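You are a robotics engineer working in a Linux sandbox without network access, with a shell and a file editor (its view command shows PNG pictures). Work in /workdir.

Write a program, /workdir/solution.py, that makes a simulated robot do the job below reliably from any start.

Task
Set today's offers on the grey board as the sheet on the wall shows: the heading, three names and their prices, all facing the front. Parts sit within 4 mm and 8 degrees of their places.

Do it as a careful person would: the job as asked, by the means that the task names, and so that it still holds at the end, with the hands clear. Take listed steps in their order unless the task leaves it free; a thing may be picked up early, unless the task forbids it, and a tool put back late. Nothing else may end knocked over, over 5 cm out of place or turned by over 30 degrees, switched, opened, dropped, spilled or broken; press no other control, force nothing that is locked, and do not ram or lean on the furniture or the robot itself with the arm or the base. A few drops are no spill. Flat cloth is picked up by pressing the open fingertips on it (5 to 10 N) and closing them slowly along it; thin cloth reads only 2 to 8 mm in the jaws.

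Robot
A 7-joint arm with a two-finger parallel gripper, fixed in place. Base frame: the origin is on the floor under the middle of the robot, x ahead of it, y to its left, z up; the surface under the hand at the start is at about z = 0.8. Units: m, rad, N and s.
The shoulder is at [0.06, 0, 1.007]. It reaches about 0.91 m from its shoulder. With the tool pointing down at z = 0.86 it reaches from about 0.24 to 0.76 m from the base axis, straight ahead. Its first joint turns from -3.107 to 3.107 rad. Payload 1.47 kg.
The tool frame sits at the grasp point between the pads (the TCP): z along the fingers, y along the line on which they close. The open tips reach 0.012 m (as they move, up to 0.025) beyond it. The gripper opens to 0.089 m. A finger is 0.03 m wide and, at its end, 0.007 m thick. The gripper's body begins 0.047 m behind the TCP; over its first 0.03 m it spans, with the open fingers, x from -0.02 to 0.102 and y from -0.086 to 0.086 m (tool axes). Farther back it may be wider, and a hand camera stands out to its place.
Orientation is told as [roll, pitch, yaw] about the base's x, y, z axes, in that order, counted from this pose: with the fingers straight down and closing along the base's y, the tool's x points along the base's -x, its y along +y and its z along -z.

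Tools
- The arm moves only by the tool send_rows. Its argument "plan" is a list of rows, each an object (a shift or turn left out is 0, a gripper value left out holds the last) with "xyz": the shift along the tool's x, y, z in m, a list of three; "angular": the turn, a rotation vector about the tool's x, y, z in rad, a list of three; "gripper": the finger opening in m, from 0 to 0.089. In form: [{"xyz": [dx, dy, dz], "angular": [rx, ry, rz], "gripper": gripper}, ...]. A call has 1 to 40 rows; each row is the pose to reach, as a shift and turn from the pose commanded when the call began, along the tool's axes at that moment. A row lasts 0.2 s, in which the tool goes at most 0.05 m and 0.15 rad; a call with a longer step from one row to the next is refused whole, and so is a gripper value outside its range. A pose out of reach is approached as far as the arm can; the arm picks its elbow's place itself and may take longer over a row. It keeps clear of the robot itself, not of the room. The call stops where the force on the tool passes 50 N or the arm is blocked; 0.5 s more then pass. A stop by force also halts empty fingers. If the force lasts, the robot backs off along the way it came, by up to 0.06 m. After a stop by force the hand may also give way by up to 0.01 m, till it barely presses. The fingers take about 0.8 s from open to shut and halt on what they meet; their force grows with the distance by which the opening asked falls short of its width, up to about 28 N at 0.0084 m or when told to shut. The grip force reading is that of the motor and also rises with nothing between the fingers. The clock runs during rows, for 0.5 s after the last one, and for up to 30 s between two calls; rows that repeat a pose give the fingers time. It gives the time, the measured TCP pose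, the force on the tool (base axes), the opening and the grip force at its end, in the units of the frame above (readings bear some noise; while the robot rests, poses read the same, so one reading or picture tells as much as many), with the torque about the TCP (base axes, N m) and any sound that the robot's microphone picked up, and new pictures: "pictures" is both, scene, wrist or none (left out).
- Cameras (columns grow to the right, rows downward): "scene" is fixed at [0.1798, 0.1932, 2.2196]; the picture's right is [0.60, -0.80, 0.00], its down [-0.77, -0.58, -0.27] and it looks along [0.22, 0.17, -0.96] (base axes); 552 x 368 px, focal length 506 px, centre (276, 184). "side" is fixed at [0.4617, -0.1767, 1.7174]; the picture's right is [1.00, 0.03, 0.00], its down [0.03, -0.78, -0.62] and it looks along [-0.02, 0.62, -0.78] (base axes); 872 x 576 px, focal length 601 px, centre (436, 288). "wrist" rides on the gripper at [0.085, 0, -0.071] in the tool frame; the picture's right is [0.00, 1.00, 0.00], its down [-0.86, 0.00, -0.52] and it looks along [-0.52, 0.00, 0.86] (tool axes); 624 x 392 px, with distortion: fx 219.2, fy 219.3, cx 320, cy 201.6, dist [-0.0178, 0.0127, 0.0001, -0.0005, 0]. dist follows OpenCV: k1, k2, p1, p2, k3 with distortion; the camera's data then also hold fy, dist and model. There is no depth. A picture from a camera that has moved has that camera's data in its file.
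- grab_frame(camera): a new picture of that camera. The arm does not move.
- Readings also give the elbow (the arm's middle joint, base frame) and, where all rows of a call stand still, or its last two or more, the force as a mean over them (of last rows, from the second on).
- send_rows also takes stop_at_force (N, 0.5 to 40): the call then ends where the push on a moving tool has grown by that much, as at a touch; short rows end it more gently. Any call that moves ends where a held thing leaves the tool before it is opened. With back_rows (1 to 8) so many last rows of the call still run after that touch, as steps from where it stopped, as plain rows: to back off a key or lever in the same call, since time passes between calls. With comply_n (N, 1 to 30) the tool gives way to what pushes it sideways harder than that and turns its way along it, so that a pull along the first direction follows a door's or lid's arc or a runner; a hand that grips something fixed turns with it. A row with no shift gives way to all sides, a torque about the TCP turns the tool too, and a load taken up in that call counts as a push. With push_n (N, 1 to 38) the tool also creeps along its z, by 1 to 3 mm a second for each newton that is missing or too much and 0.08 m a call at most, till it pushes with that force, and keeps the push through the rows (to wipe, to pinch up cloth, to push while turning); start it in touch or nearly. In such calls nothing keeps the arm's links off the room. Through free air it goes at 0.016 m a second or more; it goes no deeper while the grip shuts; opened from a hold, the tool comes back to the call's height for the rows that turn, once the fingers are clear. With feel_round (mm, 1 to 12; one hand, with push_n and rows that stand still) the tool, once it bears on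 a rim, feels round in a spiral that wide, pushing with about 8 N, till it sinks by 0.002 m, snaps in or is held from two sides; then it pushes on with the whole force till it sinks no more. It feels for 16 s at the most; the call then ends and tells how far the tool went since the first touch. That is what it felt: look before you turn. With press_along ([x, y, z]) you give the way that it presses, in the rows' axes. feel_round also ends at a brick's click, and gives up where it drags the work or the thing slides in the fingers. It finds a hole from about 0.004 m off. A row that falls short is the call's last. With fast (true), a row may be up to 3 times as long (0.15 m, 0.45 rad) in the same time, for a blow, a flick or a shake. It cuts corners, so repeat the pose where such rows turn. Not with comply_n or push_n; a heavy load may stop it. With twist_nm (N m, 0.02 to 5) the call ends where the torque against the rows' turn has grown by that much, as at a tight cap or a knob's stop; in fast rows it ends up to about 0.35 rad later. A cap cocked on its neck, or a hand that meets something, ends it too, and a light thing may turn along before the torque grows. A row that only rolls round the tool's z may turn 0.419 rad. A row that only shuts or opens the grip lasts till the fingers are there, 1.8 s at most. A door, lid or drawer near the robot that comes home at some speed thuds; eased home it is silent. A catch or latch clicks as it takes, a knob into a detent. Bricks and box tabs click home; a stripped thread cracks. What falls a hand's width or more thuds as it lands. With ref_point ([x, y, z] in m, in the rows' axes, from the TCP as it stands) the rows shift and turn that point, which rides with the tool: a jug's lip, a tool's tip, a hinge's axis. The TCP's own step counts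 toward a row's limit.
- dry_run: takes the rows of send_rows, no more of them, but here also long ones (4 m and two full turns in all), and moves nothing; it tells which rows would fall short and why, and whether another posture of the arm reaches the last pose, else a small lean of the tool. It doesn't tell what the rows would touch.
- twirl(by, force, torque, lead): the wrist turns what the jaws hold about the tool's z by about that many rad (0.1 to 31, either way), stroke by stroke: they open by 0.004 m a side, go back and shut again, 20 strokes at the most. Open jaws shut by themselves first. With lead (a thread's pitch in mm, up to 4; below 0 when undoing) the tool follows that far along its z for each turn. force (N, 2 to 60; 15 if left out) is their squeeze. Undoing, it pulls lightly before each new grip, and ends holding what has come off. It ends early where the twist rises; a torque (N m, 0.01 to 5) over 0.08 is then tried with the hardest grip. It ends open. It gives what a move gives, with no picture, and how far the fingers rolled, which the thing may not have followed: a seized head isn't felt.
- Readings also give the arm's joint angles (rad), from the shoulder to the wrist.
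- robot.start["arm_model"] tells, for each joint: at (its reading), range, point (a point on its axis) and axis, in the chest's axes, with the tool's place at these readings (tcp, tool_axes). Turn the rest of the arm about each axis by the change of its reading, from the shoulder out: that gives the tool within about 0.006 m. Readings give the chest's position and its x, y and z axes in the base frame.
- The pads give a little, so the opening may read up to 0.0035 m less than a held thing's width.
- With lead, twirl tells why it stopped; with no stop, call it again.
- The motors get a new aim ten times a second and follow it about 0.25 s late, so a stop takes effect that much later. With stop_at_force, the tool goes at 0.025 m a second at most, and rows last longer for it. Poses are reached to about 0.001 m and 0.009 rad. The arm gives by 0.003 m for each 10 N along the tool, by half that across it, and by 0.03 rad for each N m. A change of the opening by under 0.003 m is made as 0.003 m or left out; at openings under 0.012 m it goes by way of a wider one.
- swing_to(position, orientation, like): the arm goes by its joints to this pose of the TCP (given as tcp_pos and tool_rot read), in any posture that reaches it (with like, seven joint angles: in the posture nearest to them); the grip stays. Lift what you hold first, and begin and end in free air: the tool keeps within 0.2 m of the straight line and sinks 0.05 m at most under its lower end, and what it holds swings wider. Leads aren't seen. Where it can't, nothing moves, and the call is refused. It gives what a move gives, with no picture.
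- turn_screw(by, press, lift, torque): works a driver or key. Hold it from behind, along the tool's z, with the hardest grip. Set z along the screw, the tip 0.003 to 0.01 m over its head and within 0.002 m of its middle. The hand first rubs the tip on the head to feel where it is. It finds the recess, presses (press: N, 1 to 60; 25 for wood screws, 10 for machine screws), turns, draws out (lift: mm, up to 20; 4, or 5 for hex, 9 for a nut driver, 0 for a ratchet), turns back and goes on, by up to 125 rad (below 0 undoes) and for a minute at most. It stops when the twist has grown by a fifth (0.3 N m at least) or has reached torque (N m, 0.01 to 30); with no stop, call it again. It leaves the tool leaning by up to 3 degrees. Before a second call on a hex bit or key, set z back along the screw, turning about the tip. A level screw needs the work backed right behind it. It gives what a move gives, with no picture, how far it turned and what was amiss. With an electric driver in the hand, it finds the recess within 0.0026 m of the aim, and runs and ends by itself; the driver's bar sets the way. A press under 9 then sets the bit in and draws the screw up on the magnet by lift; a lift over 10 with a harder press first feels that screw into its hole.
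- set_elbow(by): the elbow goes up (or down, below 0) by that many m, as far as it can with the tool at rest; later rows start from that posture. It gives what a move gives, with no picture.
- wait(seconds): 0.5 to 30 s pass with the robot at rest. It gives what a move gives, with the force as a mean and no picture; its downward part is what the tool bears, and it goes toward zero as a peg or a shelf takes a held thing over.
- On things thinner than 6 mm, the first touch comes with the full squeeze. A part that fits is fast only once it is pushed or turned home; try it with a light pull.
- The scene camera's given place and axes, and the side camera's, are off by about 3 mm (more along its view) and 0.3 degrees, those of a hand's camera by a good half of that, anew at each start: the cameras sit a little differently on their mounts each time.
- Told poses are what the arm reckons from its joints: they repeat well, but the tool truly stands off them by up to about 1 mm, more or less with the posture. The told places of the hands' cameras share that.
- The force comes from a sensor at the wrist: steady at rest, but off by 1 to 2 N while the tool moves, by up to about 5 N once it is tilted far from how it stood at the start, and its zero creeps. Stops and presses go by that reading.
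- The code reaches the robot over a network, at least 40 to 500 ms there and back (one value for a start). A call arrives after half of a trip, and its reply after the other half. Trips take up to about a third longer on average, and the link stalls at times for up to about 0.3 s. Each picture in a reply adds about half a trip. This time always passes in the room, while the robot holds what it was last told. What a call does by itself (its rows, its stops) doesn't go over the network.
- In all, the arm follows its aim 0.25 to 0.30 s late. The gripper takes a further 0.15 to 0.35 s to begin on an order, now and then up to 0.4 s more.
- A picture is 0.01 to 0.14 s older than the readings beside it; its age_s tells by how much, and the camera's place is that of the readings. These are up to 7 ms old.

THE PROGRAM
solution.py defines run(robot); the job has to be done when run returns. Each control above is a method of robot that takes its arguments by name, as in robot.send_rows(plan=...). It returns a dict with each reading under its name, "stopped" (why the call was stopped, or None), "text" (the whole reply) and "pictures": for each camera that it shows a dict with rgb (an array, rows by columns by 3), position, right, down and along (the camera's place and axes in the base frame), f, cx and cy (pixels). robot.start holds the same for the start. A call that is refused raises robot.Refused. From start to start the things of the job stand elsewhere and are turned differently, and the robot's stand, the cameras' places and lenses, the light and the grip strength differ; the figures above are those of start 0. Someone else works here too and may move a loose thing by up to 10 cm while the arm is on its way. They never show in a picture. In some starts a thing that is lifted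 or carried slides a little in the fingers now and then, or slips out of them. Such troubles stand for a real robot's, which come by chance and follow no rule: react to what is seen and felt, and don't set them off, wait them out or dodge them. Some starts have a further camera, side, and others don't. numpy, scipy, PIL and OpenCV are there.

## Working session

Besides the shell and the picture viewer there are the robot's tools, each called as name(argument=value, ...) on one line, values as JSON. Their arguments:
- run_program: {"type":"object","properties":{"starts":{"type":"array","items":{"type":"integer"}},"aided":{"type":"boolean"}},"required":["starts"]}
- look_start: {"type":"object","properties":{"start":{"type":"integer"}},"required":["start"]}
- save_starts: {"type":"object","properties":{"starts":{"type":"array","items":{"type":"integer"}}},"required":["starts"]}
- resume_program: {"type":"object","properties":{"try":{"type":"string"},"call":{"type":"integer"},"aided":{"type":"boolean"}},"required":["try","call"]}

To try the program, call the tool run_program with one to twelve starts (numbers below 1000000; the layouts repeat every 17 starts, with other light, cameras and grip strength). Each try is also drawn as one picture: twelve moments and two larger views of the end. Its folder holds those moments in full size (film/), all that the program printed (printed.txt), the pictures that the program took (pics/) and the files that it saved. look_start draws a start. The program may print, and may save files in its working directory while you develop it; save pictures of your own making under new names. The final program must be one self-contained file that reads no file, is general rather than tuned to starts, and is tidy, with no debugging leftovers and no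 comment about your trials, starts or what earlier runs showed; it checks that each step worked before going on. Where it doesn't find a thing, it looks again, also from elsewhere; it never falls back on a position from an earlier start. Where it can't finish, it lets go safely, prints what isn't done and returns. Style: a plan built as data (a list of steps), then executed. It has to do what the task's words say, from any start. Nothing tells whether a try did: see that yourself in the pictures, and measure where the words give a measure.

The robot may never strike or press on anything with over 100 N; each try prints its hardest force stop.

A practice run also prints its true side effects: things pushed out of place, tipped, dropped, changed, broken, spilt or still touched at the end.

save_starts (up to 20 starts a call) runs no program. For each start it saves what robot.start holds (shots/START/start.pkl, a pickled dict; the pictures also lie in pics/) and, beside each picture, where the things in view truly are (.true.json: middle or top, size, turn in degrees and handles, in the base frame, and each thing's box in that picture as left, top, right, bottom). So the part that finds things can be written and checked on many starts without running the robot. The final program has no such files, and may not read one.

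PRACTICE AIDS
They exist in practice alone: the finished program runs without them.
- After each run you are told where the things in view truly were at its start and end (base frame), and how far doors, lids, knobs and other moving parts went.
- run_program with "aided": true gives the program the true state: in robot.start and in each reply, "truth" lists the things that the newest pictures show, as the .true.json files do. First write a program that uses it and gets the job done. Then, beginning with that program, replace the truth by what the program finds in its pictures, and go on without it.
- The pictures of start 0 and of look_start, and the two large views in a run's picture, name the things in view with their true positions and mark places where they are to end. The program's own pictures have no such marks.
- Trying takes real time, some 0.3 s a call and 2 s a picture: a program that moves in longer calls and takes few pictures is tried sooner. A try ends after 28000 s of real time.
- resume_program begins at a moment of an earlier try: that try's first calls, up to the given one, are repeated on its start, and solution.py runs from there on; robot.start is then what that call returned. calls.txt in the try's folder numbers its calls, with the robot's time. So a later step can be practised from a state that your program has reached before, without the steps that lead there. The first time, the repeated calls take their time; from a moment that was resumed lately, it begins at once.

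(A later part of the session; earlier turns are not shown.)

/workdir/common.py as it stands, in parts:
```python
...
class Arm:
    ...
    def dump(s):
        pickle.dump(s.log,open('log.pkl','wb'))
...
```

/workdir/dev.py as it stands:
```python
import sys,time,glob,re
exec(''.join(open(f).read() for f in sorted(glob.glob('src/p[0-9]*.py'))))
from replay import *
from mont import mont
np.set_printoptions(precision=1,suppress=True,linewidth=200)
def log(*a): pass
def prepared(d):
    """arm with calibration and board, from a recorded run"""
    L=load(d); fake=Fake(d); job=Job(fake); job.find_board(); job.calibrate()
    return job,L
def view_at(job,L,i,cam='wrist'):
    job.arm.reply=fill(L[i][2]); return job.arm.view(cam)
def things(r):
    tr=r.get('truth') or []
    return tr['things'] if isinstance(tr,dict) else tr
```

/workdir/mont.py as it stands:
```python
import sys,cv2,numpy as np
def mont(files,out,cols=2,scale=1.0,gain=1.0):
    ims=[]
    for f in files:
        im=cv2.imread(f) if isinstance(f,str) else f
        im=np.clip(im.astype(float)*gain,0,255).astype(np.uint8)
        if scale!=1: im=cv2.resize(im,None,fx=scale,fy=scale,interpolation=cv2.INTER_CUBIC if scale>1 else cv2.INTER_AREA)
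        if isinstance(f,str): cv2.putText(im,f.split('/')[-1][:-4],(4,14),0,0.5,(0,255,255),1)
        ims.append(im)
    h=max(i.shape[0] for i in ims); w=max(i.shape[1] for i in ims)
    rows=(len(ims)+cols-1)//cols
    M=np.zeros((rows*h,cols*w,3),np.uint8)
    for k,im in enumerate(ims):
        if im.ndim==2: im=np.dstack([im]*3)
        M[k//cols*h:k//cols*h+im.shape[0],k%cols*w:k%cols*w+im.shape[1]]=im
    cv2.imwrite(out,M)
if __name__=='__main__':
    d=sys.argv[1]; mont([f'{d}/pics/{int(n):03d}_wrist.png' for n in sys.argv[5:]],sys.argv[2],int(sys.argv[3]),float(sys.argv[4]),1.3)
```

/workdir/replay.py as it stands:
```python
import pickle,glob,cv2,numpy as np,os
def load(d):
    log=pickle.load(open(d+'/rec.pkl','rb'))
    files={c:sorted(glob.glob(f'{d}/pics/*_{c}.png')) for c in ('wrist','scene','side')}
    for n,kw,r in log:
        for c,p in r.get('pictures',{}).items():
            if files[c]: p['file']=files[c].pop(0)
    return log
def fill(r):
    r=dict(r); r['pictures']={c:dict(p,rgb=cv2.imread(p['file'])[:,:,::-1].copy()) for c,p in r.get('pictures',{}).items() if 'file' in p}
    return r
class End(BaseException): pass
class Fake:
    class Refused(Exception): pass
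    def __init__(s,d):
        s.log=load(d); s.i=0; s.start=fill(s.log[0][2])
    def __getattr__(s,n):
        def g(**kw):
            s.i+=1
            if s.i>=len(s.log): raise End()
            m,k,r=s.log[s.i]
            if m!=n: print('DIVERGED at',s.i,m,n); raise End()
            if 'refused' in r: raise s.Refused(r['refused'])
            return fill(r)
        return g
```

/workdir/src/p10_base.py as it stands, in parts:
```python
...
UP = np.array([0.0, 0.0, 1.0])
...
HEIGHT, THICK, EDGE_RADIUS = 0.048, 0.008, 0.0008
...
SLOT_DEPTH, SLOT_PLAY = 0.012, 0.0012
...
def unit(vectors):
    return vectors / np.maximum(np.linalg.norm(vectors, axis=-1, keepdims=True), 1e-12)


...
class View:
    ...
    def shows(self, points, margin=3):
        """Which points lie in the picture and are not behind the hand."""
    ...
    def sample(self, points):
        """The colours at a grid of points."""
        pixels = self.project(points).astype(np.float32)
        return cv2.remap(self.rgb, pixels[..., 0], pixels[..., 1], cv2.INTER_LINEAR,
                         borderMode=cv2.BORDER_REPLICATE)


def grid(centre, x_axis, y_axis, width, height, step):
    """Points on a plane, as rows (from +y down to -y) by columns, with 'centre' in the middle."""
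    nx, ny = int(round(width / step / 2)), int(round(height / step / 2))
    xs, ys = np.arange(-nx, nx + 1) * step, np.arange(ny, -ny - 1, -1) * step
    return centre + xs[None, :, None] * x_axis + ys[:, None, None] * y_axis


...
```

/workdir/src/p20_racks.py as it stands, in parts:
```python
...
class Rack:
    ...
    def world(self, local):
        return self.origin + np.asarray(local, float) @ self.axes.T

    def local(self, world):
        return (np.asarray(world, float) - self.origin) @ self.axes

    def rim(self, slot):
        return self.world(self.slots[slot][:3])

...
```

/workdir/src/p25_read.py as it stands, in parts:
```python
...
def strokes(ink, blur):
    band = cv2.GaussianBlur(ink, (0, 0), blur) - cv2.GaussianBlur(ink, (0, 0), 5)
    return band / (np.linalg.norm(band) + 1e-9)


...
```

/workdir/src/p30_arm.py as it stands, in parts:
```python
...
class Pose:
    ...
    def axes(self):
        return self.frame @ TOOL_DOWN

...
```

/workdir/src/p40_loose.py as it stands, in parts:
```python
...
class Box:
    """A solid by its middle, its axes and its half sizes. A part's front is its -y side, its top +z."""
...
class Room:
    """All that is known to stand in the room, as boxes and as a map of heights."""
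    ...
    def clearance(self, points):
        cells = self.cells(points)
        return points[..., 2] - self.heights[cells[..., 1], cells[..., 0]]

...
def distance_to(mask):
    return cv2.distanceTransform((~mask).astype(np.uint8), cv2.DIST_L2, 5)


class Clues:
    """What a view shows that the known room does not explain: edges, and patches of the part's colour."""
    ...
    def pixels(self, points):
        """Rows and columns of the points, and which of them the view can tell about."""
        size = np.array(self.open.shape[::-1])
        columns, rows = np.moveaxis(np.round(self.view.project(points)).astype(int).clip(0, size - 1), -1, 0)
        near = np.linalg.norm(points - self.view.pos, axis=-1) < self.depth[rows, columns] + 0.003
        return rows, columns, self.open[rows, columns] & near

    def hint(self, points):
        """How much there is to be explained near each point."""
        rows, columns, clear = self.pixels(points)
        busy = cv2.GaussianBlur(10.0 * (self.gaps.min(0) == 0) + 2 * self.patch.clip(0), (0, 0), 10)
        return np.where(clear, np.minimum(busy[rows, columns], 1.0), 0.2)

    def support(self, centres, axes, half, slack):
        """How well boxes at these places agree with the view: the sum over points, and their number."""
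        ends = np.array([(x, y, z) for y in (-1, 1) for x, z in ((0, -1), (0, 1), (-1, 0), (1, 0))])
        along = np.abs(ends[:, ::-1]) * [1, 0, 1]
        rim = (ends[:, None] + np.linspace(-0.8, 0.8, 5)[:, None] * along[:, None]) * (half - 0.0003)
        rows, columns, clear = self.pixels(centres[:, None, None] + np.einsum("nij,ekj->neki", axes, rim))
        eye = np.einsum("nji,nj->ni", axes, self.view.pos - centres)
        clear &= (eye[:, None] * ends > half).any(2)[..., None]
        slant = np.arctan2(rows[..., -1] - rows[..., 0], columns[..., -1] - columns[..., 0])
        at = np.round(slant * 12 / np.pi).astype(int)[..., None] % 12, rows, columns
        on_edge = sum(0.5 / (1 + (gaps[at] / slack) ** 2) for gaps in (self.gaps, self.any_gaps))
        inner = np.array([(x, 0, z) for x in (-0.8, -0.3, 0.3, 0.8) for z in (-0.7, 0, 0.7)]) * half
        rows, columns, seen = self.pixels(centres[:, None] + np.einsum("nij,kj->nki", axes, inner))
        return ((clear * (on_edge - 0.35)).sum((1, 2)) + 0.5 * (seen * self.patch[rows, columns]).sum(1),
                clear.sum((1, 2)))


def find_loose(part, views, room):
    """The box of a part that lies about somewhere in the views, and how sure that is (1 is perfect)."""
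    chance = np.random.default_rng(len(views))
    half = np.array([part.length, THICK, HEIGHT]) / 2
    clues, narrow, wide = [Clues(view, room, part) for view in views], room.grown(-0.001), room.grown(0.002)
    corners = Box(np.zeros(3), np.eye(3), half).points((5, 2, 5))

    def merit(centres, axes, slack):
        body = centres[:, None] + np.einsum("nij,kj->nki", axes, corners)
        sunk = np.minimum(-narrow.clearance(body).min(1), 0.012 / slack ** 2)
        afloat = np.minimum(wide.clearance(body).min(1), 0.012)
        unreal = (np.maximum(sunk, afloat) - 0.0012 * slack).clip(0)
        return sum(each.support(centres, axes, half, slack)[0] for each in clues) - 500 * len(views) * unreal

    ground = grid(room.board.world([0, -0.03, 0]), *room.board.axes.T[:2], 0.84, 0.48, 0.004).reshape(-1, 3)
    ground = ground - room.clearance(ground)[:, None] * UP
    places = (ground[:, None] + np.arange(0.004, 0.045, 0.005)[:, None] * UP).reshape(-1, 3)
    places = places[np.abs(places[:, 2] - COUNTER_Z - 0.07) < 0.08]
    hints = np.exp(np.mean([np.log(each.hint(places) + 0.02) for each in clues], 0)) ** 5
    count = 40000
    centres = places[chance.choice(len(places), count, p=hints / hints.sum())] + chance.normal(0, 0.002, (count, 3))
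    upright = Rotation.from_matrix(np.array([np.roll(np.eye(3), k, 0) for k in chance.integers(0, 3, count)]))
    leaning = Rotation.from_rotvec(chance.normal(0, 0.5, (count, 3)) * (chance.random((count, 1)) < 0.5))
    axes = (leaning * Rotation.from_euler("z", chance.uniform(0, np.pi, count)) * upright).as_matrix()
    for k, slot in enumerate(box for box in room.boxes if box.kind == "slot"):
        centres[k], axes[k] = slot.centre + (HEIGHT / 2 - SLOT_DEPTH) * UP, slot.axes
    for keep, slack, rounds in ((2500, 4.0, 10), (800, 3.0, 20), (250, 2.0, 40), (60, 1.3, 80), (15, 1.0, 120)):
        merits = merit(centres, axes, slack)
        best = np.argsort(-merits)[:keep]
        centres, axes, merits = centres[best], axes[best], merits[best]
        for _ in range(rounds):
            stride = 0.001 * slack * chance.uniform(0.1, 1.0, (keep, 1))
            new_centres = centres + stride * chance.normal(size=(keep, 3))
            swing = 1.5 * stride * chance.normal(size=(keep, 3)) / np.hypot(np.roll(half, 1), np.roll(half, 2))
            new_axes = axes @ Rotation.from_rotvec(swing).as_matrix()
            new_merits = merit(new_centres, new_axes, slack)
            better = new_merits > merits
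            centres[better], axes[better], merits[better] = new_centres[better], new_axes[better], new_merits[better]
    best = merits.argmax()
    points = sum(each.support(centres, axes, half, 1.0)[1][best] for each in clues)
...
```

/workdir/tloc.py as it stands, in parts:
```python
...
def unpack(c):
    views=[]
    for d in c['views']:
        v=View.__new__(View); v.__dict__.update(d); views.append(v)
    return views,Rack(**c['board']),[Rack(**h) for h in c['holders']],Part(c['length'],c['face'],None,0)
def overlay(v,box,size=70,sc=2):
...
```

```bash
cd /workdir && cat >> src/p40_loose.py <<'E'


def facing(part, box, views, room):
    """The box turned so that its front and top are the part's, and whether the lettering was seen."""
    def agreement(axes):
        middle = box.centre + axes @ [0, -THICK / 2, SLOT_DEPTH / 2]
        points = grid(middle, axes[:, 0], axes[:, 2], part.length, HEIGHT - SLOT_DEPTH, 0.0006)
        found = []
        for view in views:
            few = points[5:-5:4, 5:-5:4].reshape(-1, 3)
            sight = few + np.linspace(0.004, 0.12, 40)[:, None, None] * unit(view.pos - few)
            clear = view.shows(few) & (room.clearance(sight).min(0) > 0)
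            if unit(view.pos - middle) @ -axes[:, 1] > 0.25 and clear.mean() > 0.6:
                inks = [strokes(picture[5:-5, 5:-5, 1], 2.0) for picture in (view.sample(points), part.face)]
                found.append(cv2.matchTemplate(np.pad(inks[0], 3), inks[1], cv2.TM_CCORR).max())
        return max(found, default=0.5)
    turns = [box.axes * signs for signs in ((1, 1, 1), (-1, -1, 1), (-1, 1, -1), (1, -1, -1))]
    scores = [agreement(axes) + 0.01 * axes[2, 2] for axes in turns]
    return replace(box, axes=turns[np.argmax(scores)]), max(scores) > 0.6
E
cat > tface.py <<'E'
from tloc import *
cases=pickle.load(open('tmp/cases.pkl','rb')); found=pickle.load(open('tmp/found.pkl','rb'))
import builtins
out={}
for k,c in enumerate(cases):
    views,board,holders,part=unpack(c)
    loose=[Box(*out[o['name']]) for o in cases[:k] if o['name'].split('/')[0]==c['name'].split('/')[0] and o['name'] in out]
    room=Room(board,holders,c['wall'],loose)
    if c['name']=='16/10': continue
    box,m=find_loose(part,views,room)
    am=np.argmax; sc=[]
    np.argmax=lambda x:(sc.append(x),am(x))[1]
    box,seen=facing(part,box,views,room); np.argmax=am
    out[c['name']]=(box.centre,box.axes,box.half)
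    print(c['name'],f'{m:.2f}',np.round(np.sort(sc[0])[::-1]*100).astype(int),seen,'up',box.axes[2],flush=True)
pickle.dump(out,open('tmp/found.pkl','wb'))
E
python3 tface.py | paste - -
```

```text
0/6 0.54 [50 50  8  7] False up [-0.  1.  0.]	0/9 0.70 [89 54 18  9] True up [0. 0. 1.]
1/8 0.68 [86 50 50 33] True up [-1. -0.  0.]	1/11 0.57 [97 51 50 50] True up [ 0.1 -1.   0.3]
10/7 0.79 [50 50 20 13] False up [ 1. -0.  0.]	13/10 0.54 [91 65 50 50] True up [ 0.9 -0.   0.4]
16/4 0.56 [95 73 51 49] True up [0.3 0.  1. ]	16/5 0.35 [50 50 30 10] False up [0.  1.  0.1]
16/6 0.59 [94 50 50 41] True up [-1. -0.  0.]	16/9 0.44 [66 50 50 47] True up [-1.  0. -0.]
2/3 0.75 [50 50 15 14] False up [0. 1. 0.]	2/4 0.64 [96 72 50 50] True up [ 0.1 -1.  -0.1]
2/8 0.41 [93 50 50 32] True up [ 0.9 -0.   0.5]	3/4 0.45 [94 66 50 50] True up [1. 0. 0.]
3/6 0.74 [97 50 50 48] True up [ 0.1 -1.   0. ]	3/8 0.71 [98 51 49 42] True up [-0.  0.  1.]
3/10 0.57 [97 76 51 49] True up [0. 0. 1.]	4/0 0.61 [92 51 49  7] True up [ 0.1 -0.   1. ]
4/2 0.68 [98 51 49 11] True up [-0.  0.  1.]	4/5 0.28 [99 61 51 49] True up [0. 0. 1.]
4/9 0.43 [97 55 50 50] True up [-0. -1.  0.]	4/10 0.59 [96 69 50 50] True up [ 0.3 -1.   0. ]
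4/11 0.50 [96 50 50 45] True up [ 1. -0. -0.]	5/7 0.29 [61 50 50 48] True up [-0.2 -0.9  0.5]
5/9 0.79 [98 48 31 21] True up [-0.  0.  1.]	6/0 0.51 [67 51 49 11] True up [ 0. -0.  1.]
6/4 0.42 [98 72 12 11] True up [0.3 0.1 0.9]	8/2 0.55 [94 51 49 12] True up [ 0.  -0.3  1. ]
8/5 0.56 [96 63 50 50] True up [-0. -1.  0.]	8/6 0.62 [96 49 48 28] True up [-0.  0.  1.]
8/8 0.54 [96 50 50 39] True up [-0. -1. -0.]	9/0 0.57 [51 49 41 11] False up [-0. -0.  1.]
9/3 0.53 [92 51 49 11] True up [ 0.1 -0.   1. ]	9/4 0.66 [50 50 23 16] False up [-0.1  1.   0. ]
9/6 0.46 [95 50 50 46] True up [ 0.1 -1.   0. ]	9/7 0.60 [50 50 13 12] False up [-0.1  1.   0. ]
9/9 0.78 [81 44 19 16] True up [-1.  0.  0.]	9/10 0.52 [97 72 50 50] True up [-0. -1.  0.]
```

```bash
cd /workdir && cat > t13.py <<'E'
from tloc import *
cases={c['name']:c for c in pickle.load(open('tmp/cases.pkl','rb'))}; found=pickle.load(open('tmp/found.pkl','rb')); ims=[]
for n in ('9/0','6/0','4/0'):
    views,board,holders,part=unpack(cases[n]); box=Box(*found[n]); axes=box.axes
    if axes[:,0]@board.axes[:,0]<0: axes=axes*[-1,-1,1]
    pts=grid(box.centre+axes@[0,-THICK/2,SLOT_DEPTH/2],axes[:,0],axes[:,2],part.length,0.036,0.0006)
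    for p in (part.face,views[1].sample(pts)): ims.append(np.clip(p[...,::-1]*170,0,255))
mont(ims,'tmp/a.png',2,2)
E
python3 t13.py
```

```text
(no output)
```

View /workdir/tmp/a.png

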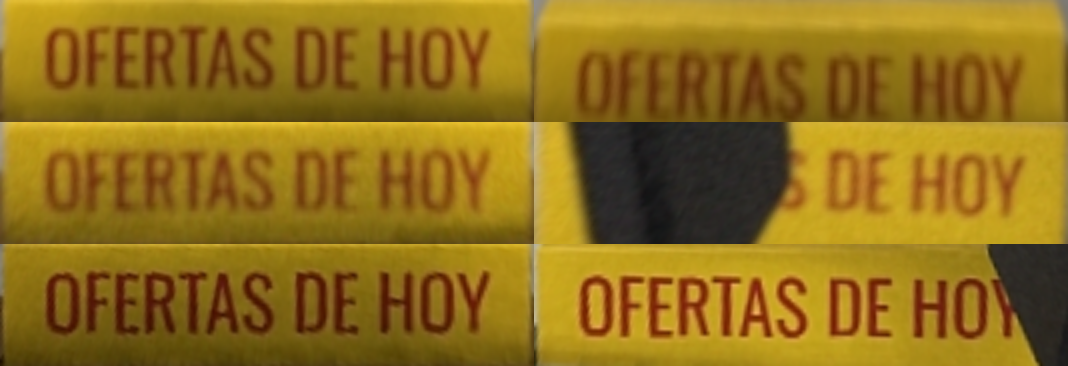

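```bash
cd /workdir && cat > t14.py <<'E'
from tloc import *
cases={c['name']:c for c in pickle.load(open('tmp/cases.pkl','rb'))}; found=pickle.load(open('tmp/found.pkl','rb'))
c=cases['9/0']; views,board,holders,part=unpack(c); box=Box(*found['9/0']); h=holders[0]; room=Room(board,holders,c['wall'])
slot=Box(h.rim(4)+0.012*UP,h.axes,box.half)
print(h.local(box.centre)*1000,h.local(slot.centre)*1000)
for b in (box,slot): print([Clues(v,room,part).support(b.centre[None],b.axes[None],b.half,1.0) for v in views])
mont([overlay(v,b,95,2) for b in (box,slot) for v in views],'tmp/a.png',4)
E
python3 t14.py
```

```text
[  0.4 104.2  38. ] [ -0. 104.  30.]
[(array([11.9]), array([20])), (array([8.9]), array([20])), (array([11.6]), array([20])), (array([6.1]), array([20]))]
[(array([7.7]), array([18])), (array([8.7]), array([18])), (array([8.7]), array([18])), (array([8.9]), array([18]))]
```

View /workdir/tmp/a.png

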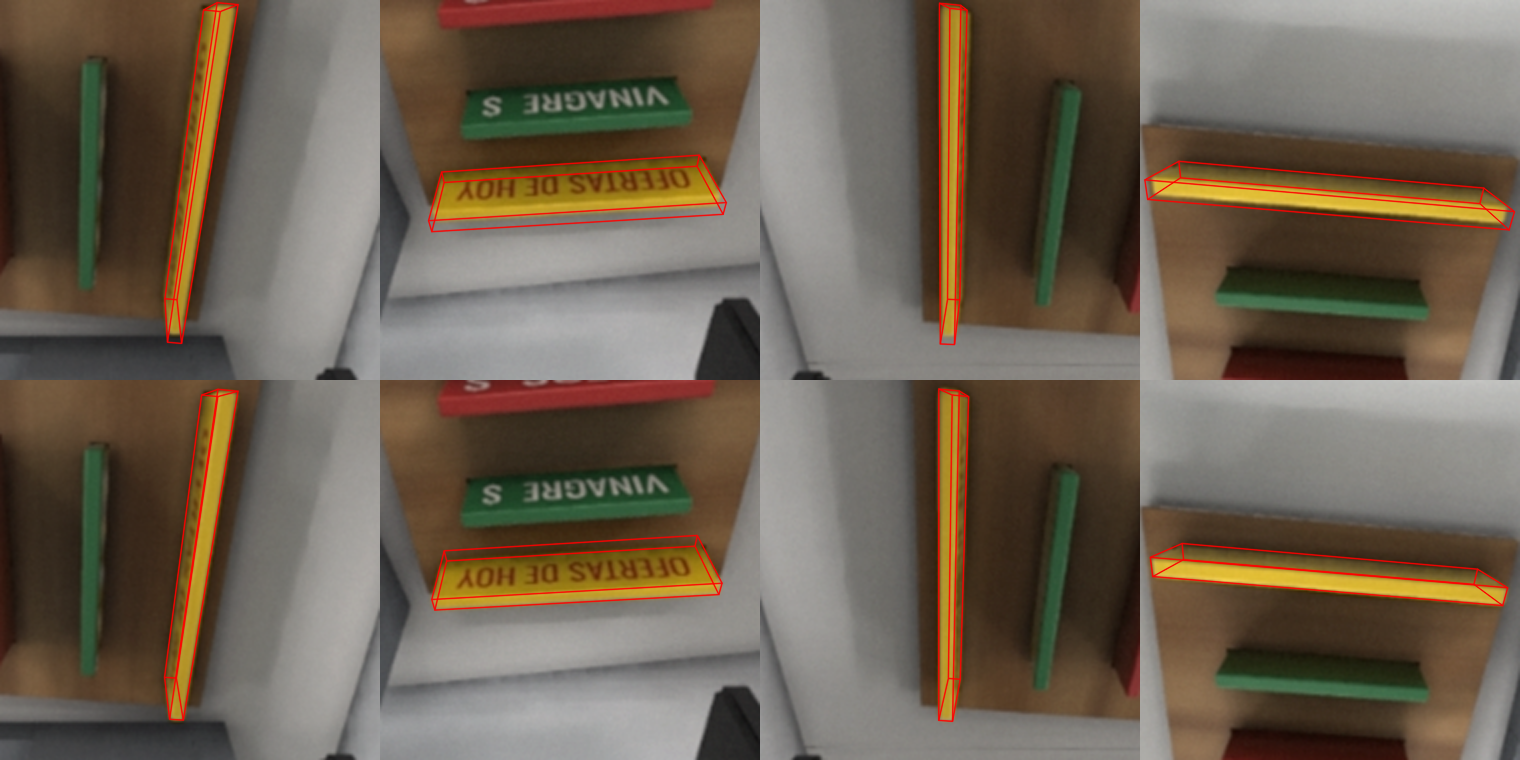

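```bash
cd /workdir && python3 - <<'E'
p='/workdir/src/p40_loose.py'; s=open(p).read()
a=s.index("    def support(self"); b=s.index("def find_loose")
s=s[:a]+'''    def support(self, centres, axes, half, slack):
        """How well boxes at these places agree with the view: the sum over points, and their number."""
        ends = np.array([(x, y, z) for y in (-1, 1) for x, z in ((0, -1), (0, 1), (-1, 0), (1, 0))])
        along = np.abs(ends[:, ::-1]) * [1, 0, 1]
        rim = ends[:, None] + np.linspace(-0.8, 0.8, 5)[:, None] * along[:, None]

        def placed(points):
            return self.pixels(centres[:, None, None] + np.einsum("nij,ekj->neki", axes, points, optimize=True))
        rows, columns, clear = placed(rim * (half - 0.0003))
        eye = np.einsum("nji,nj->ni", axes, self.view.pos - centres)
        clear &= (eye[:, None] * ends > half).any(2)[..., None]
        slant = np.arctan2(rows[..., -1] - rows[..., 0], columns[..., -1] - columns[..., 0])
        at = np.round(slant * 12 / np.pi).astype(int)[..., None] % 12, rows, columns
        on_edge = sum(0.5 / (1 + (gaps[at] / slack) ** 2) for gaps in (self.gaps, self.any_gaps))
        rows, columns, seen = placed(rim[:, ::2] * (half - 0.001 - 0.0005 * slack))
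        inside = seen * np.minimum(self.patch[rows, columns], 0.4)
        return (clear * (on_edge - 0.35)).sum((1, 2)) + 0.6 * inside.sum((1, 2)), clear.sum((1, 2))


'''+s[b:]
s=s.replace("stride = 0.001 * slack * chance.uniform(0.1, 1.0, (keep, 1))","stride = 0.0005 * slack * chance.lognormal(0, 0.8, (keep, 1))")
a=s.index("            few = points[5:-5:4"); b=s.index("        return max(found")
s=s[:a]+'''            sight = points + np.linspace(0.004, 0.12, 30)[:, None, None, None] * unit(view.pos - points)
            clear = view.shows(points) & (room.clearance(sight).min(0) > 0)
            clear = distance_to(np.pad(~clear[1:-1, 1:-1], 1, constant_values=True)) > 5
            if unit(view.pos - middle) @ -axes[:, 1] > 0.25 and clear.mean() > 0.4:
                seen, known = (clear * strokes(picture[..., 1], 2.0) for picture in (view.sample(points), part.face))
                match = cv2.matchTemplate(np.pad(seen, 4), known, cv2.TM_CCORR).max()
                found.append(match / (np.linalg.norm(seen) * np.linalg.norm(known) + 1e-9))
'''+s[b:]
open(p,'w').write(s)
E
sed -i "s/print(c\['name'\],f'{m:.2f}'/print(c['name'],f\"{m:.2f} e{np.linalg.norm(box.centre-c['truth'][0]['centre'])*1000 if c['truth'] else box.centre[2]*1000:.1f} t{np.degrees(np.arccos(abs(box.axes[2,2]))):.0f}\/{c['truth'][0]['tilt'] if c['truth'] else 0}\"/; s/,'up',box.axes\[2\]//" tface.py; python3 tface.py | paste - - -
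```

```text
0/6 0.52 e0.8 t88/90 [50 50 25 21] False	0/9 0.69 e1.4 t2/0 [95 55 24 17] True	1/8 0.67 e2.1 t89/90 [88 50 50 31] True
1/11 0.60 e1.8 t71/72 [94 53 50 50] True	10/7 0.79 e1.4 t89/90 [50 50 27 15] False	13/10 0.49 e1.6 t63/63 [94 67 50 50] True
16/4 0.45 e2.1 t15/16 [98 77 51 49] True	16/5 0.29 e3.6 t86/90 [50 50 20 19] False	16/6 0.54 e1.7 t89/90 [94 50 50 46] True
16/9 0.41 e77.9 t89/90 [67 54 50 50] True	2/3 0.78 e1.1 t88/90 [50 50  6  6] False	2/4 0.64 e1.3 t89/90 [98 70 50 50] True
2/8 0.39 e1.1 t63/63 [95 50 50 37] True	3/4 0.43 e0.9 t88/90 [92 61 50 50] True	3/6 0.77 e1.0 t90/90 [98 52 50 50] True
3/8 0.70 e1.9 t1/0 [100  51  49  45] True	3/10 0.51 e831.1 t1/0 [99 87 51 49] True	4/0 0.51 e2.8 t5/4 [97 51 49 12] True
4/2 0.51 e1.1 t1/0 [93 51 49 12] True	4/5 0.29 e1.5 t1/0 [98 64 51 49] True	4/9 0.41 e1.3 t88/90 [98 71 50 50] True
4/10 0.57 e2.9 t88/90 [96 64 50 50] True	4/11 0.46 e1.2 t90/90 [96 51 50 50] True	5/7 0.32 e1.0 t53/55 [97 63 51 49] True
5/9 0.77 e0.7 t1/0 [99 55 39 16] True	6/0 0.43 e1.3 t1/0 [88 51 49 16] True	6/4 0.34 e0.4 t20/20 [98 71 30  8] True
8/2 0.13 e223.2 t46/18 [51 51 49 49] False	8/5 0.53 e1.9 t89/90 [97 64 50 50] True	8/6 0.65 e2.8 t1/0 [99 55 51 49] True
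8/8 0.52 e2.4 t89/90 [97 50 50 38] True	9/0 0.50 e828.6 t0/0 [96 51 49 11] True	9/3 0.45 e2.8 t3/4 [93 51 49 12] True
9/4 0.62 e2.0 t87/90 [50 50 19 12] False	9/6 0.41 e2.1 t90/90 [95 50 50 49] True	9/7 0.57 e96.0 t88/90 [50 50 21 11] False
9/9 0.77 e2.4 t89/90 [87 45 11  4] True	9/10 0.49 e1.4 t89/90 [98 68 50 50] True	
```

```bash
cd /workdir && python3 - <<'E'
p='/workdir/src/p40_loose.py'; s=open(p).read()
s=s.replace("np.minimum(self.patch[rows, columns], 0.4)","np.minimum(self.patch[rows, columns], 0.4 * slack)")
s=s.replace('''        busy = cv2.GaussianBlur(10.0 * (self.gaps.min(0) == 0) + 2 * self.patch.clip(0), (0, 0), 10)
''','''        busy = cv2.GaussianBlur(10.0 * (self.gaps.min(0) == 0) * (self.patch > -1) + 2 * self.patch.clip(0), (0, 0), 10)
''')
s=s.replace("def find_loose(part, views, room):","def find_loose(part, views, room, around, radius, seed=0):")
s=s.replace("default_rng(len(views))","default_rng(seed)")
s=s.replace("ground = grid(room.board.world([0, -0.03, 0]), *room.board.axes.T[:2], 0.84, 0.48, 0.004)","ground = grid(around, *room.board.axes.T[:2], 2 * radius, 2 * radius, 0.004)")
open(p,'w').write(s)
E
cat > tface.py <<'E'
from tloc import *
cases=pickle.load(open('tmp/cases.pkl','rb')); found=pickle.load(open('tmp/found.pkl','rb'))
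out={}
for k,c in enumerate(cases):
    views,board,holders,part=unpack(c)
    loose=[Box(*out[o['name']]) for o in cases[:k] if o['name'].split('/')[0]==c['name'].split('/')[0] and o['name'] in out]
    room=Room(board,holders,c['wall'],loose)
    if c['name']=='16/10': continue
    around=(views[0].pos+views[2].pos)/2
    box,m=find_loose(part,views,room,around,0.17,int(sys.argv[1]))
    box,seen=facing(part,box,views,room)
    out[c['name']]=(box.centre,box.axes,box.half)
    print(c['name'],f"{m:.2f} e{np.linalg.norm(box.centre-c['truth'][0]['centre'])*1000 if c['truth'] else box.centre[2]*1000:.1f} t{np.degrees(np.arccos(abs(box.axes[2,2]))):.0f}/{c['truth'][0]['tilt'] if c['truth'] else 0}",int(seen),flush=True)
pickle.dump(out,open(f'tmp/found{sys.argv[1]}.pkl','wb'))
E
(python3 tface.py 0 > tmp/o1.txt &  python3 tface.py 1 > tmp/o2.txt; wait); paste tmp/o1.txt <(cut -d' ' -f2- tmp/o2.txt) | paste - -
```

```text
0/6 0.52 e0.5 t88/90 0	0.55 e1.0 t90/90 0	0/9 0.73 e1.4 t1/0 1	0.71 e1.5 t2/0 1
1/8 0.67 e1.8 t89/90 1	0.66 e1.9 t89/90 1	1/11 0.60 e1.4 t72/72 1	0.60 e1.6 t73/72 1
10/7 0.74 e1.2 t88/90 0	0.78 e1.2 t88/90 0	13/10 0.45 e3.1 t66/63 1	0.47 e1.8 t65/63 1
16/4 0.47 e1.3 t15/16 1	0.46 e1.7 t15/16 1	16/5 0.37 e0.8 t88/90 0	0.37 e1.4 t88/90 0
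16/6 0.54 e0.7 t88/90 1	0.54 e0.8 t88/90 1	16/9 0.41 e77.7 t88/90 1	0.43 e77.6 t89/90 1
2/3 0.76 e1.2 t88/90 0	0.75 e0.9 t88/90 0	2/4 0.63 e0.9 t83/90 1	0.59 e1.3 t83/90 1
2/8 0.40 e1.1 t63/63 1	0.39 e1.3 t64/63 1	3/4 0.44 e1.0 t89/90 1	0.43 e1.4 t90/90 1
3/6 0.78 e0.5 t89/90 1	0.77 e1.0 t89/90 1	3/8 0.68 e1.7 t1/0 1	0.70 e2.0 t1/0 1
3/10 0.51 e830.6 t1/0 1	0.52 e830.2 t0/0 1	4/0 0.54 e2.5 t5/4 1	0.54 e1.4 t5/4 1
4/2 0.50 e1.4 t1/0 1	0.52 e1.8 t1/0 1	4/5 0.29 e1.8 t1/0 1	0.27 e1.8 t1/0 1
4/9 0.40 e0.9 t90/90 1	0.41 e1.9 t88/90 1	Traceback (most recent call last):
  File "/workdir/tface.py", line 9, in <module>
    around=(views[0].pos+views[2].pos)/2
                         ~~~~~^^^
IndexError: list index out of range
Traceback (most recent call last):
  File "/workdir/tface.py", line 9, in <module>
    around=(views[0].pos+views[2].pos)/2
                         ~~~~~^^^
IndexError: list index out of range
```

```bash
cd /workdir && grep -h "LOOK TROUBLE" runs/010_start*/log.txt; python3 - <<'E'
from dev import *
L=load('runs/010_start4')
for i in range(130,136): print(i,L[i][0],len(L[i][1].get('plan',[])),L[i][2]['tcp_pos'],L[i][2]['tool_rot'],L[i][2]['joint angles'],L[i][2]['text'].split('\n')[-1][:200])
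E
sed -i 's/around=(views\[0\].pos+views\[2\].pos)\/2/around=(views[0].pos+views[min(2,len(views)-1)].pos)\/2/' tface.py
(python3 tface.py 0 > tmp/o1.txt &  python3 tface.py 1 > tmp/o2.txt; wait); paste tmp/o1.txt <(cut -d' ' -f2- tmp/o2.txt) | tail -18| paste - -
```

```text
[133] LOOK TROUBLE the arm did not get through (it fell short)
130 send_rows 1 [0.7483, 0.0758, 0.9183] [-0.003, -0.01, 2.168] [-2.67, -1.159, 1.99, 0.723, 1.004, 1.63, 0.796] chest axes: [[1.0, 0.0, 0.0], [0.0, 1.0, 0.0], [0.0, 0.0, 1.0]]
131 send_rows 23 [0.7237, 0.0533, 0.9908] [0.003, -0.007, -1.337] [-2.698, -0.909, 2.272, 0.822, 0.642, 1.611, -1.958] chest axes: [[1.0, 0.0, 0.0], [0.0, 1.0, 0.0], [0.0, 0.0, 1.0]]
132 send_rows 8 [0.7239, 0.0491, 0.9882] [0.0, -0.004, -0.783] [-2.719, -0.895, 2.325, 0.834, 0.602, 1.593, -2.506] chest axes: [[1.0, 0.0, 0.0], [0.0, 1.0, 0.0], [0.0, 0.0, 1.0]]
133 send_rows 23 [0.7165, 0.0445, 0.9891] [-0.002, -0.089, -2.941] [-2.901, -1.079, 2.271, 0.41, 0.737, 1.866, -0.283] chest axes: [[1.0, 0.0, 0.0], [0.0, 1.0, 0.0], [0.0, 0.0, 1.0]]
134 send_rows 18 [0.7124, 0.1291, 0.8991] [-0.002, -0.002, 2.171] [-2.367, -1.112, 1.901, 1.082, 1.016, 1.52, 0.756] chest axes: [[1.0, 0.0, 0.0], [0.0, 1.0, 0.0], [0.0, 0.0, 1.0]]
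135 send_rows 2 [0.7111, 0.1285, 0.8539] [-0.002, -0.002, 2.171] [-2.335, -1.159, 1.923, 1.162, 1.052, 1.438, 0.724] chest axes: [[1.0, 0.0, 0.0], [0.0, 1.0, 0.0], [0.0, 0.0, 1.0]]
4/9 0.40 e0.9 t90/90 1	0.41 e1.9 t88/90 1	4/10 0.59 e1.0 t89/90 1	0.57 e2.1 t88/90 1
4/11 0.47 e1.4 t89/90 1	0.48 e1.6 t90/90 1	5/7 0.30 e0.8 t53/55 1	0.30 e1.1 t54/55 1
5/9 0.76 e0.5 t1/0 1	0.76 e0.4 t1/0 1	6/0 0.43 e1.6 t2/0 1	0.43 e1.5 t2/0 1
6/4 0.34 e0.4 t20/20 1	0.33 e0.3 t20/20 1	8/2 0.38 e1.9 t18/18 1	0.51 e1.3 t18/18 1
8/5 0.55 e1.8 t90/90 1	0.54 e1.8 t90/90 1	8/6 0.64 e3.1 t0/0 1	0.59 e3.0 t2/0 1
8/8 0.52 e2.6 t90/90 1	0.53 e2.5 t88/90 1	9/0 0.50 e829.9 t2/0 1	0.51 e828.6 t2/0 1
9/3 0.44 e3.2 t4/4 1	0.47 e2.5 t3/4 1	9/4 0.62 e1.7 t89/90 0	0.63 e1.8 t88/90 0
9/6 0.44 e1.7 t89/90 1	0.42 e1.8 t89/90 1	9/7 0.58 e96.0 t88/90 0	0.58 e96.0 t87/90 0
9/9 0.78 e2.2 t89/90 1	0.77 e2.2 t89/90 1	9/10 0.50 e1.8 t88/90 1	0.49 e1.5 t88/90 1
```

```bash
cd /workdir && python3 - <<'E'
from dev import *
np.set_printoptions(precision=2)
for d in sorted(glob.glob('runs/0[01][89 0]_start*')):
    L=load(d); J=np.array([r['joint angles'] for n,k,r in L if 'joint angles' in r])
    if J[:,0].min()<-0.9 or np.abs(J[:,2]).max()>1.6 or J[:,0].max()>2.2: print(d,J.min(0),J.max(0))
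L=load('runs/010_start4'); J=np.array([r['joint angles'] for n,k,r in L])
i=np.argmax(J[:,0]<-1.2)
for k in range(i-6,i+4): print(k,len(L[k][1]['plan']),L[k][2]['tcp_pos'],np.array(L[k][2]['tool_rot']),J[k],L[k][2]['elbow'],round(L[k][2]['time_s']-L[k-1][2]['time_s'],1))
E
```

```text
runs/008_start4 [-2.65 -1.2   0.59  0.71 -0.95  0.57 -2.89] [0.04 0.54 2.47 2.34 1.31 1.84 2.45]
runs/008_start7 [-1.08 -0.42 -0.03  0.76 -1.12  0.56 -2.39] [1.1  1.06 2.23 2.46 0.33 1.55 2.67]
runs/009_start7 [-2.09 -0.93 -0.03  0.79 -1.28  0.57 -2.38] [1.16 1.11 2.36 2.44 0.82 1.71 2.68]
runs/010_start4 [-2.9  -1.21  0.55  0.41 -0.95  0.58 -2.9 ] [0.07 0.55 2.46 2.33 1.32 1.87 2.45]
-6 3 [0.5837, 0.1706, 0.8799] [-0.01 -0.    2.34] [-1.8  -0.89  1.79  1.78  0.92  1.26  0.54] [0.1641, 0.216, 1.1829] 17.3
-5 1 [0.5831, 0.17, 0.8848] [-0.    0.01  2.35] [-1.79 -0.88  1.78  1.78  0.91  1.27  0.53] [0.162, 0.216, 1.1849] 0.9
-4 1 [0.5833, 0.1701, 0.885] [-0.    0.01  2.36] [-1.8  -0.88  1.78  1.78  0.91  1.27  0.53] [0.162, 0.216, 1.1849] 1.3
-3 3 [0.5827, 0.17, 0.9298] [-0.    0.01  2.36] [-1.78 -0.83  1.72  1.72  0.85  1.35  0.56] [0.157, 0.206, 1.198] 1.4
-2 24 [0.4979, 0.2034, 1.0887] [-0.    0.   -1.06] [-1.42 -0.07  1.8   1.67  0.07  1.46 -1.71] [0.105, 0.0411, 1.2981] 5.5
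-1 6 [0.4898, 0.2065, 1.0982] [ 0.    0.   -0.79] [-1.36  0.    1.81  1.67  0.    1.48 -1.91] [0.108, 0.0221, 1.3] 1.9Traceback (most recent call last):
  File "<stdin>", line 8, in <module>
KeyError: 'plan'
```

```bash
cd /workdir && python3 - <<'E'
from dev import *
np.set_printoptions(precision=2)
for d in ('runs/010_start4','runs/009_start7'):
  L=load(d); J=np.array([r['joint angles'] for n,k,r in L])
  for k in (0,1,3,5,8,11,14,17,20,24,30,36,44,52,60,80,100,120): print(k,L[k][2]['tcp_pos'],L[k][2]['tool_rot'][2],J[k],np.array(L[k][2]['elbow']))
E
for s in 0 1 2 3 5 6 8 9 10 13 16; do python3 -c "
import pickle;L=pickle.load(open('runs/010_start$s/rec.pkl','rb'));print($s,L[0][2]['joint angles'],L[-1][2]['joint angles'])"; done
```

```text
0 [0.4185, -0.0478, 1.1588] 0.0 [-1.55 -0.73  0.84  1.79  0.54  1.84  2.45] [0.09 0.17 1.25]
1 [0.4619, 0.0913, 1.1174] 2.883 [-0.78 -0.34  0.81  1.82  0.24  1.55  0.26] [0.04 0.07 1.3 ]
3 [0.5432, 0.2801, 0.9978] 2.628 [ 0.02  0.34  0.6   1.58 -0.19  1.28  1.16] [0.2  0.03 1.27]
5 [0.533, 0.2496, 0.9907] -2.358 [-0.2   0.27  0.78  1.72 -0.2   1.23 -0.16] [0.18 0.01 1.28]
8 [0.5625, 0.2581, 1.2167] 0.132 [-1.48  0.38  2.25  1.88 -0.95  0.91 -2.19] [ 0.11 -0.07  1.29]
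11 [0.3571, 0.3947, 0.9316] 0.586 [-1.37  0.1   2.33  2.33 -0.36  0.58 -2.5 ] [0.1  0.01 1.3 ]
14 [0.7134, 0.0764, 0.999] 2.171 [-2.55 -1.    1.9   0.85  0.94  1.71  0.76] [0.3  0.1  1.15]
17 [0.5527, 0.2843, 0.9901] -3.072 [-1.94 -0.77  1.97  1.28  0.7   1.69  0.05] [0.18 0.19 1.2 ]
20 [0.4541, 0.5408, 0.854] -0.728 [-1.79 -0.93  2.43  1.16  0.59  1.24 -1.75] [0.15 0.25 1.15]
24 [0.6063, 0.3024, 0.9878] -0.791 [-2.13 -0.68  2.32  1.21  0.49  1.44 -2.1 ] [0.21 0.16 1.21]
30 [0.3853, 0.4625, 0.8537] -0.728 [-1.5  -0.59  2.33  1.77  0.51  1.   -1.79] [0.08 0.2  1.23]
36 [0.554, 0.35, 0.9104] -0.78 [-1.89 -0.68  2.28  1.5   0.53  1.21 -2.06] [0.17 0.19 1.21]
44 [0.4858, 0.3133, 0.9879] -0.789 [-1.64 -0.31  2.15  1.75  0.28  1.24 -1.92] [0.11 0.11 1.28]
52 [0.4188, 0.5012, 0.9175] -0.728 [-1.61 -0.7   2.31  1.42  0.53  1.25 -1.76] [0.11 0.21 1.21]
60 [0.672, 0.1212, 0.8537] 2.175 [-2.17 -1.1   1.87  1.42  1.05  1.38  0.64] [0.25 0.19 1.13]
80 [0.6849, 0.2193, 0.9768] 2.356 [-2.32 -1.04  1.89  0.88  0.97  1.69  0.78] [0.27 0.16 1.14]
100 [0.5704, 0.2562, 0.9225] 2.353 [-1.72 -0.87  1.78  1.63  0.87  1.37  0.73] [0.15 0.22 1.19]
120 [0.6161, 0.1848, 0.9904] -1.057 [-2.17 -0.54  2.26  1.45  0.41  1.35 -2.01] [0.19 0.13 1.24]
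0 [0.2174, 0.3181, 1.0686] -0.002 [ 1.1  -0.42  0.01  2.16  0.01  1.4  -2.03] [ 0.03 -0.06  1.3 ]
1 [0.3262, 0.3243, 1.079] -0.766 [ 0.91 -0.2  -0.03  1.93 -0.    1.41 -1.49] [ 0.06 -0.01  1.3 ]
3 [0.3722, 0.3947, 0.9831] 2.354 [ 0.79  0.1   0.12  1.87 -0.02  1.17  1.7 ] [0.11 0.06 1.29]
5 [0.3936, 0.374, 0.9832] -0.791 [ 0.68  0.1   0.17  1.88 -0.02  1.17 -1.5 ] [0.12 0.06 1.29]
8 [0.2822, 0.455, 1.2374] 0.333 [ 0.81 -0.27  0.48  1.82 -0.62  1.11 -2.01] [ 0.02 -0.01  1.3 ]
11 [0.1907, 0.6425, 1.0001] -0.731 [ 1.08  0.79  0.59  0.9  -0.41  1.55 -0.87] [0.15 0.22 1.18]
14 [0.3725, 0.354, 0.9972] -1.854 [ 0.45  0.12  0.45  1.8  -0.12  1.38 -0.35] [0.12 0.06 1.29]
17 [0.501, 0.1393, 0.9328] 0.668 [ 0.05 -0.18  0.22  2.44  0.33  0.57  2.5 ] [0.06 0.01 1.3 ]
20 [0.2085, 0.6061, 0.9011] -0.728 [ 0.73  0.77  0.88  1.4  -0.59  1.25 -0.76] [0.2  0.18 1.2 ]
24 [0.1848, 0.5832, 0.8546] -0.728 [ 0.69  0.73  0.87  1.62 -0.62  1.09 -0.68] [0.21 0.17 1.2 ]
30 [0.2557, 0.6615, 0.92] -0.735 [ 0.98  1.02  0.78  0.79 -0.65  1.5  -0.9 ] [0.18 0.24 1.13]
36 [0.3144, 0.312, 1.1015] -0.777 [-0.97  0.55  2.19  1.9  -0.44  1.58 -1.07] [ 0.17 -0.08  1.27]
44 [0.3779, 0.4567, 0.9158] -0.789 [-1.39 -0.51  2.2   1.75  0.45  1.12 -1.69] [0.07 0.17 1.25]
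52 [0.3386, 0.4186, 0.8874] -0.787 [-1.22 -0.36  2.13  2.02  0.37  0.96 -1.63] [0.06 0.14 1.27]
60 [0.2995, 0.3784, 0.8829] -0.79 [-0.85 -0.13  1.84  2.26  0.17  0.85 -1.47] [0.06 0.07 1.3 ]
80 [0.4577, 0.3763, 0.9138] 2.356 [-1.46 -0.58  2.02  1.78  0.57  1.15  1.16] [0.09 0.18 1.24]
100 [0.3952, 0.361, 0.9317] 2.355 [-1.11 -0.37  1.81  2.    0.42  1.08  1.3 ] [0.05 0.13 1.28]
120 [0.4884, 0.2099, 0.8556] 2.241 [-0.58  0.35  1.08  2.16 -0.42  0.85  1.66] [ 0.19 -0.03  1.27]
0 [1.093, -0.134, 0.016, 1.874, 0.002, 1.401, -2.033] [0.623, -0.093, 0.133, 1.766, 0.016, 1.468, -1.606]
1 [0.805, -0.248, -0.143, 1.906, -0.037, 1.484, -2.473] [0.433, 0.086, 0.358, 1.567, -0.03, 1.494, -1.564]
2 [1.091, -0.093, 0.016, 1.545, 0.002, 1.688, -2.035] [0.199, -0.089, 0.431, 1.751, 0.042, 1.47, -1.726]
3 [1.288, -0.642, -0.536, 1.892, -0.321, 1.81, -2.375] [1.189, -0.445, -0.534, 2.016, -0.222, 1.522, -1.649]
5 [0.826, 0.045, 0.0, 1.663, 0.0, 1.435, -2.316] [0.548, -0.368, -0.047, 2.026, -0.017, 1.485, -1.854]
6 [1.525, -0.527, -0.866, 1.712, -0.403, 1.773, -2.494] [1.051, -0.44, -0.325, 2.061, -0.138, 1.499, -1.593]
8 [1.117, -0.433, 0.002, 2.122, 0.002, 1.454, -2.023] [0.578, -0.103, 0.183, 1.775, 0.016, 1.463, -1.595]
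9 [1.03, -0.325, 0.017, 1.847, 0.005, 1.62, -2.096] [0.513, 0.115, 0.07, 1.527, -0.012, 1.494, -1.77]
10 [1.525, -0.883, -0.761, 1.913, -0.595, 1.888, -2.368] [0.588, -0.075, 0.065, 1.74, 0.009, 1.475, -1.707]
13 [0.756, -0.213, -0.106, 1.861, -0.023, 1.494, -2.487] [0.565, -0.243, 0.065, 1.913, 0.017, 1.471, -1.735]
16 [1.325, -0.143, 0.007, 1.868, 0.002, 1.415, -1.81] [1.379, -0.49, -0.77, 1.967, -0.335, 1.543, -1.679]
```

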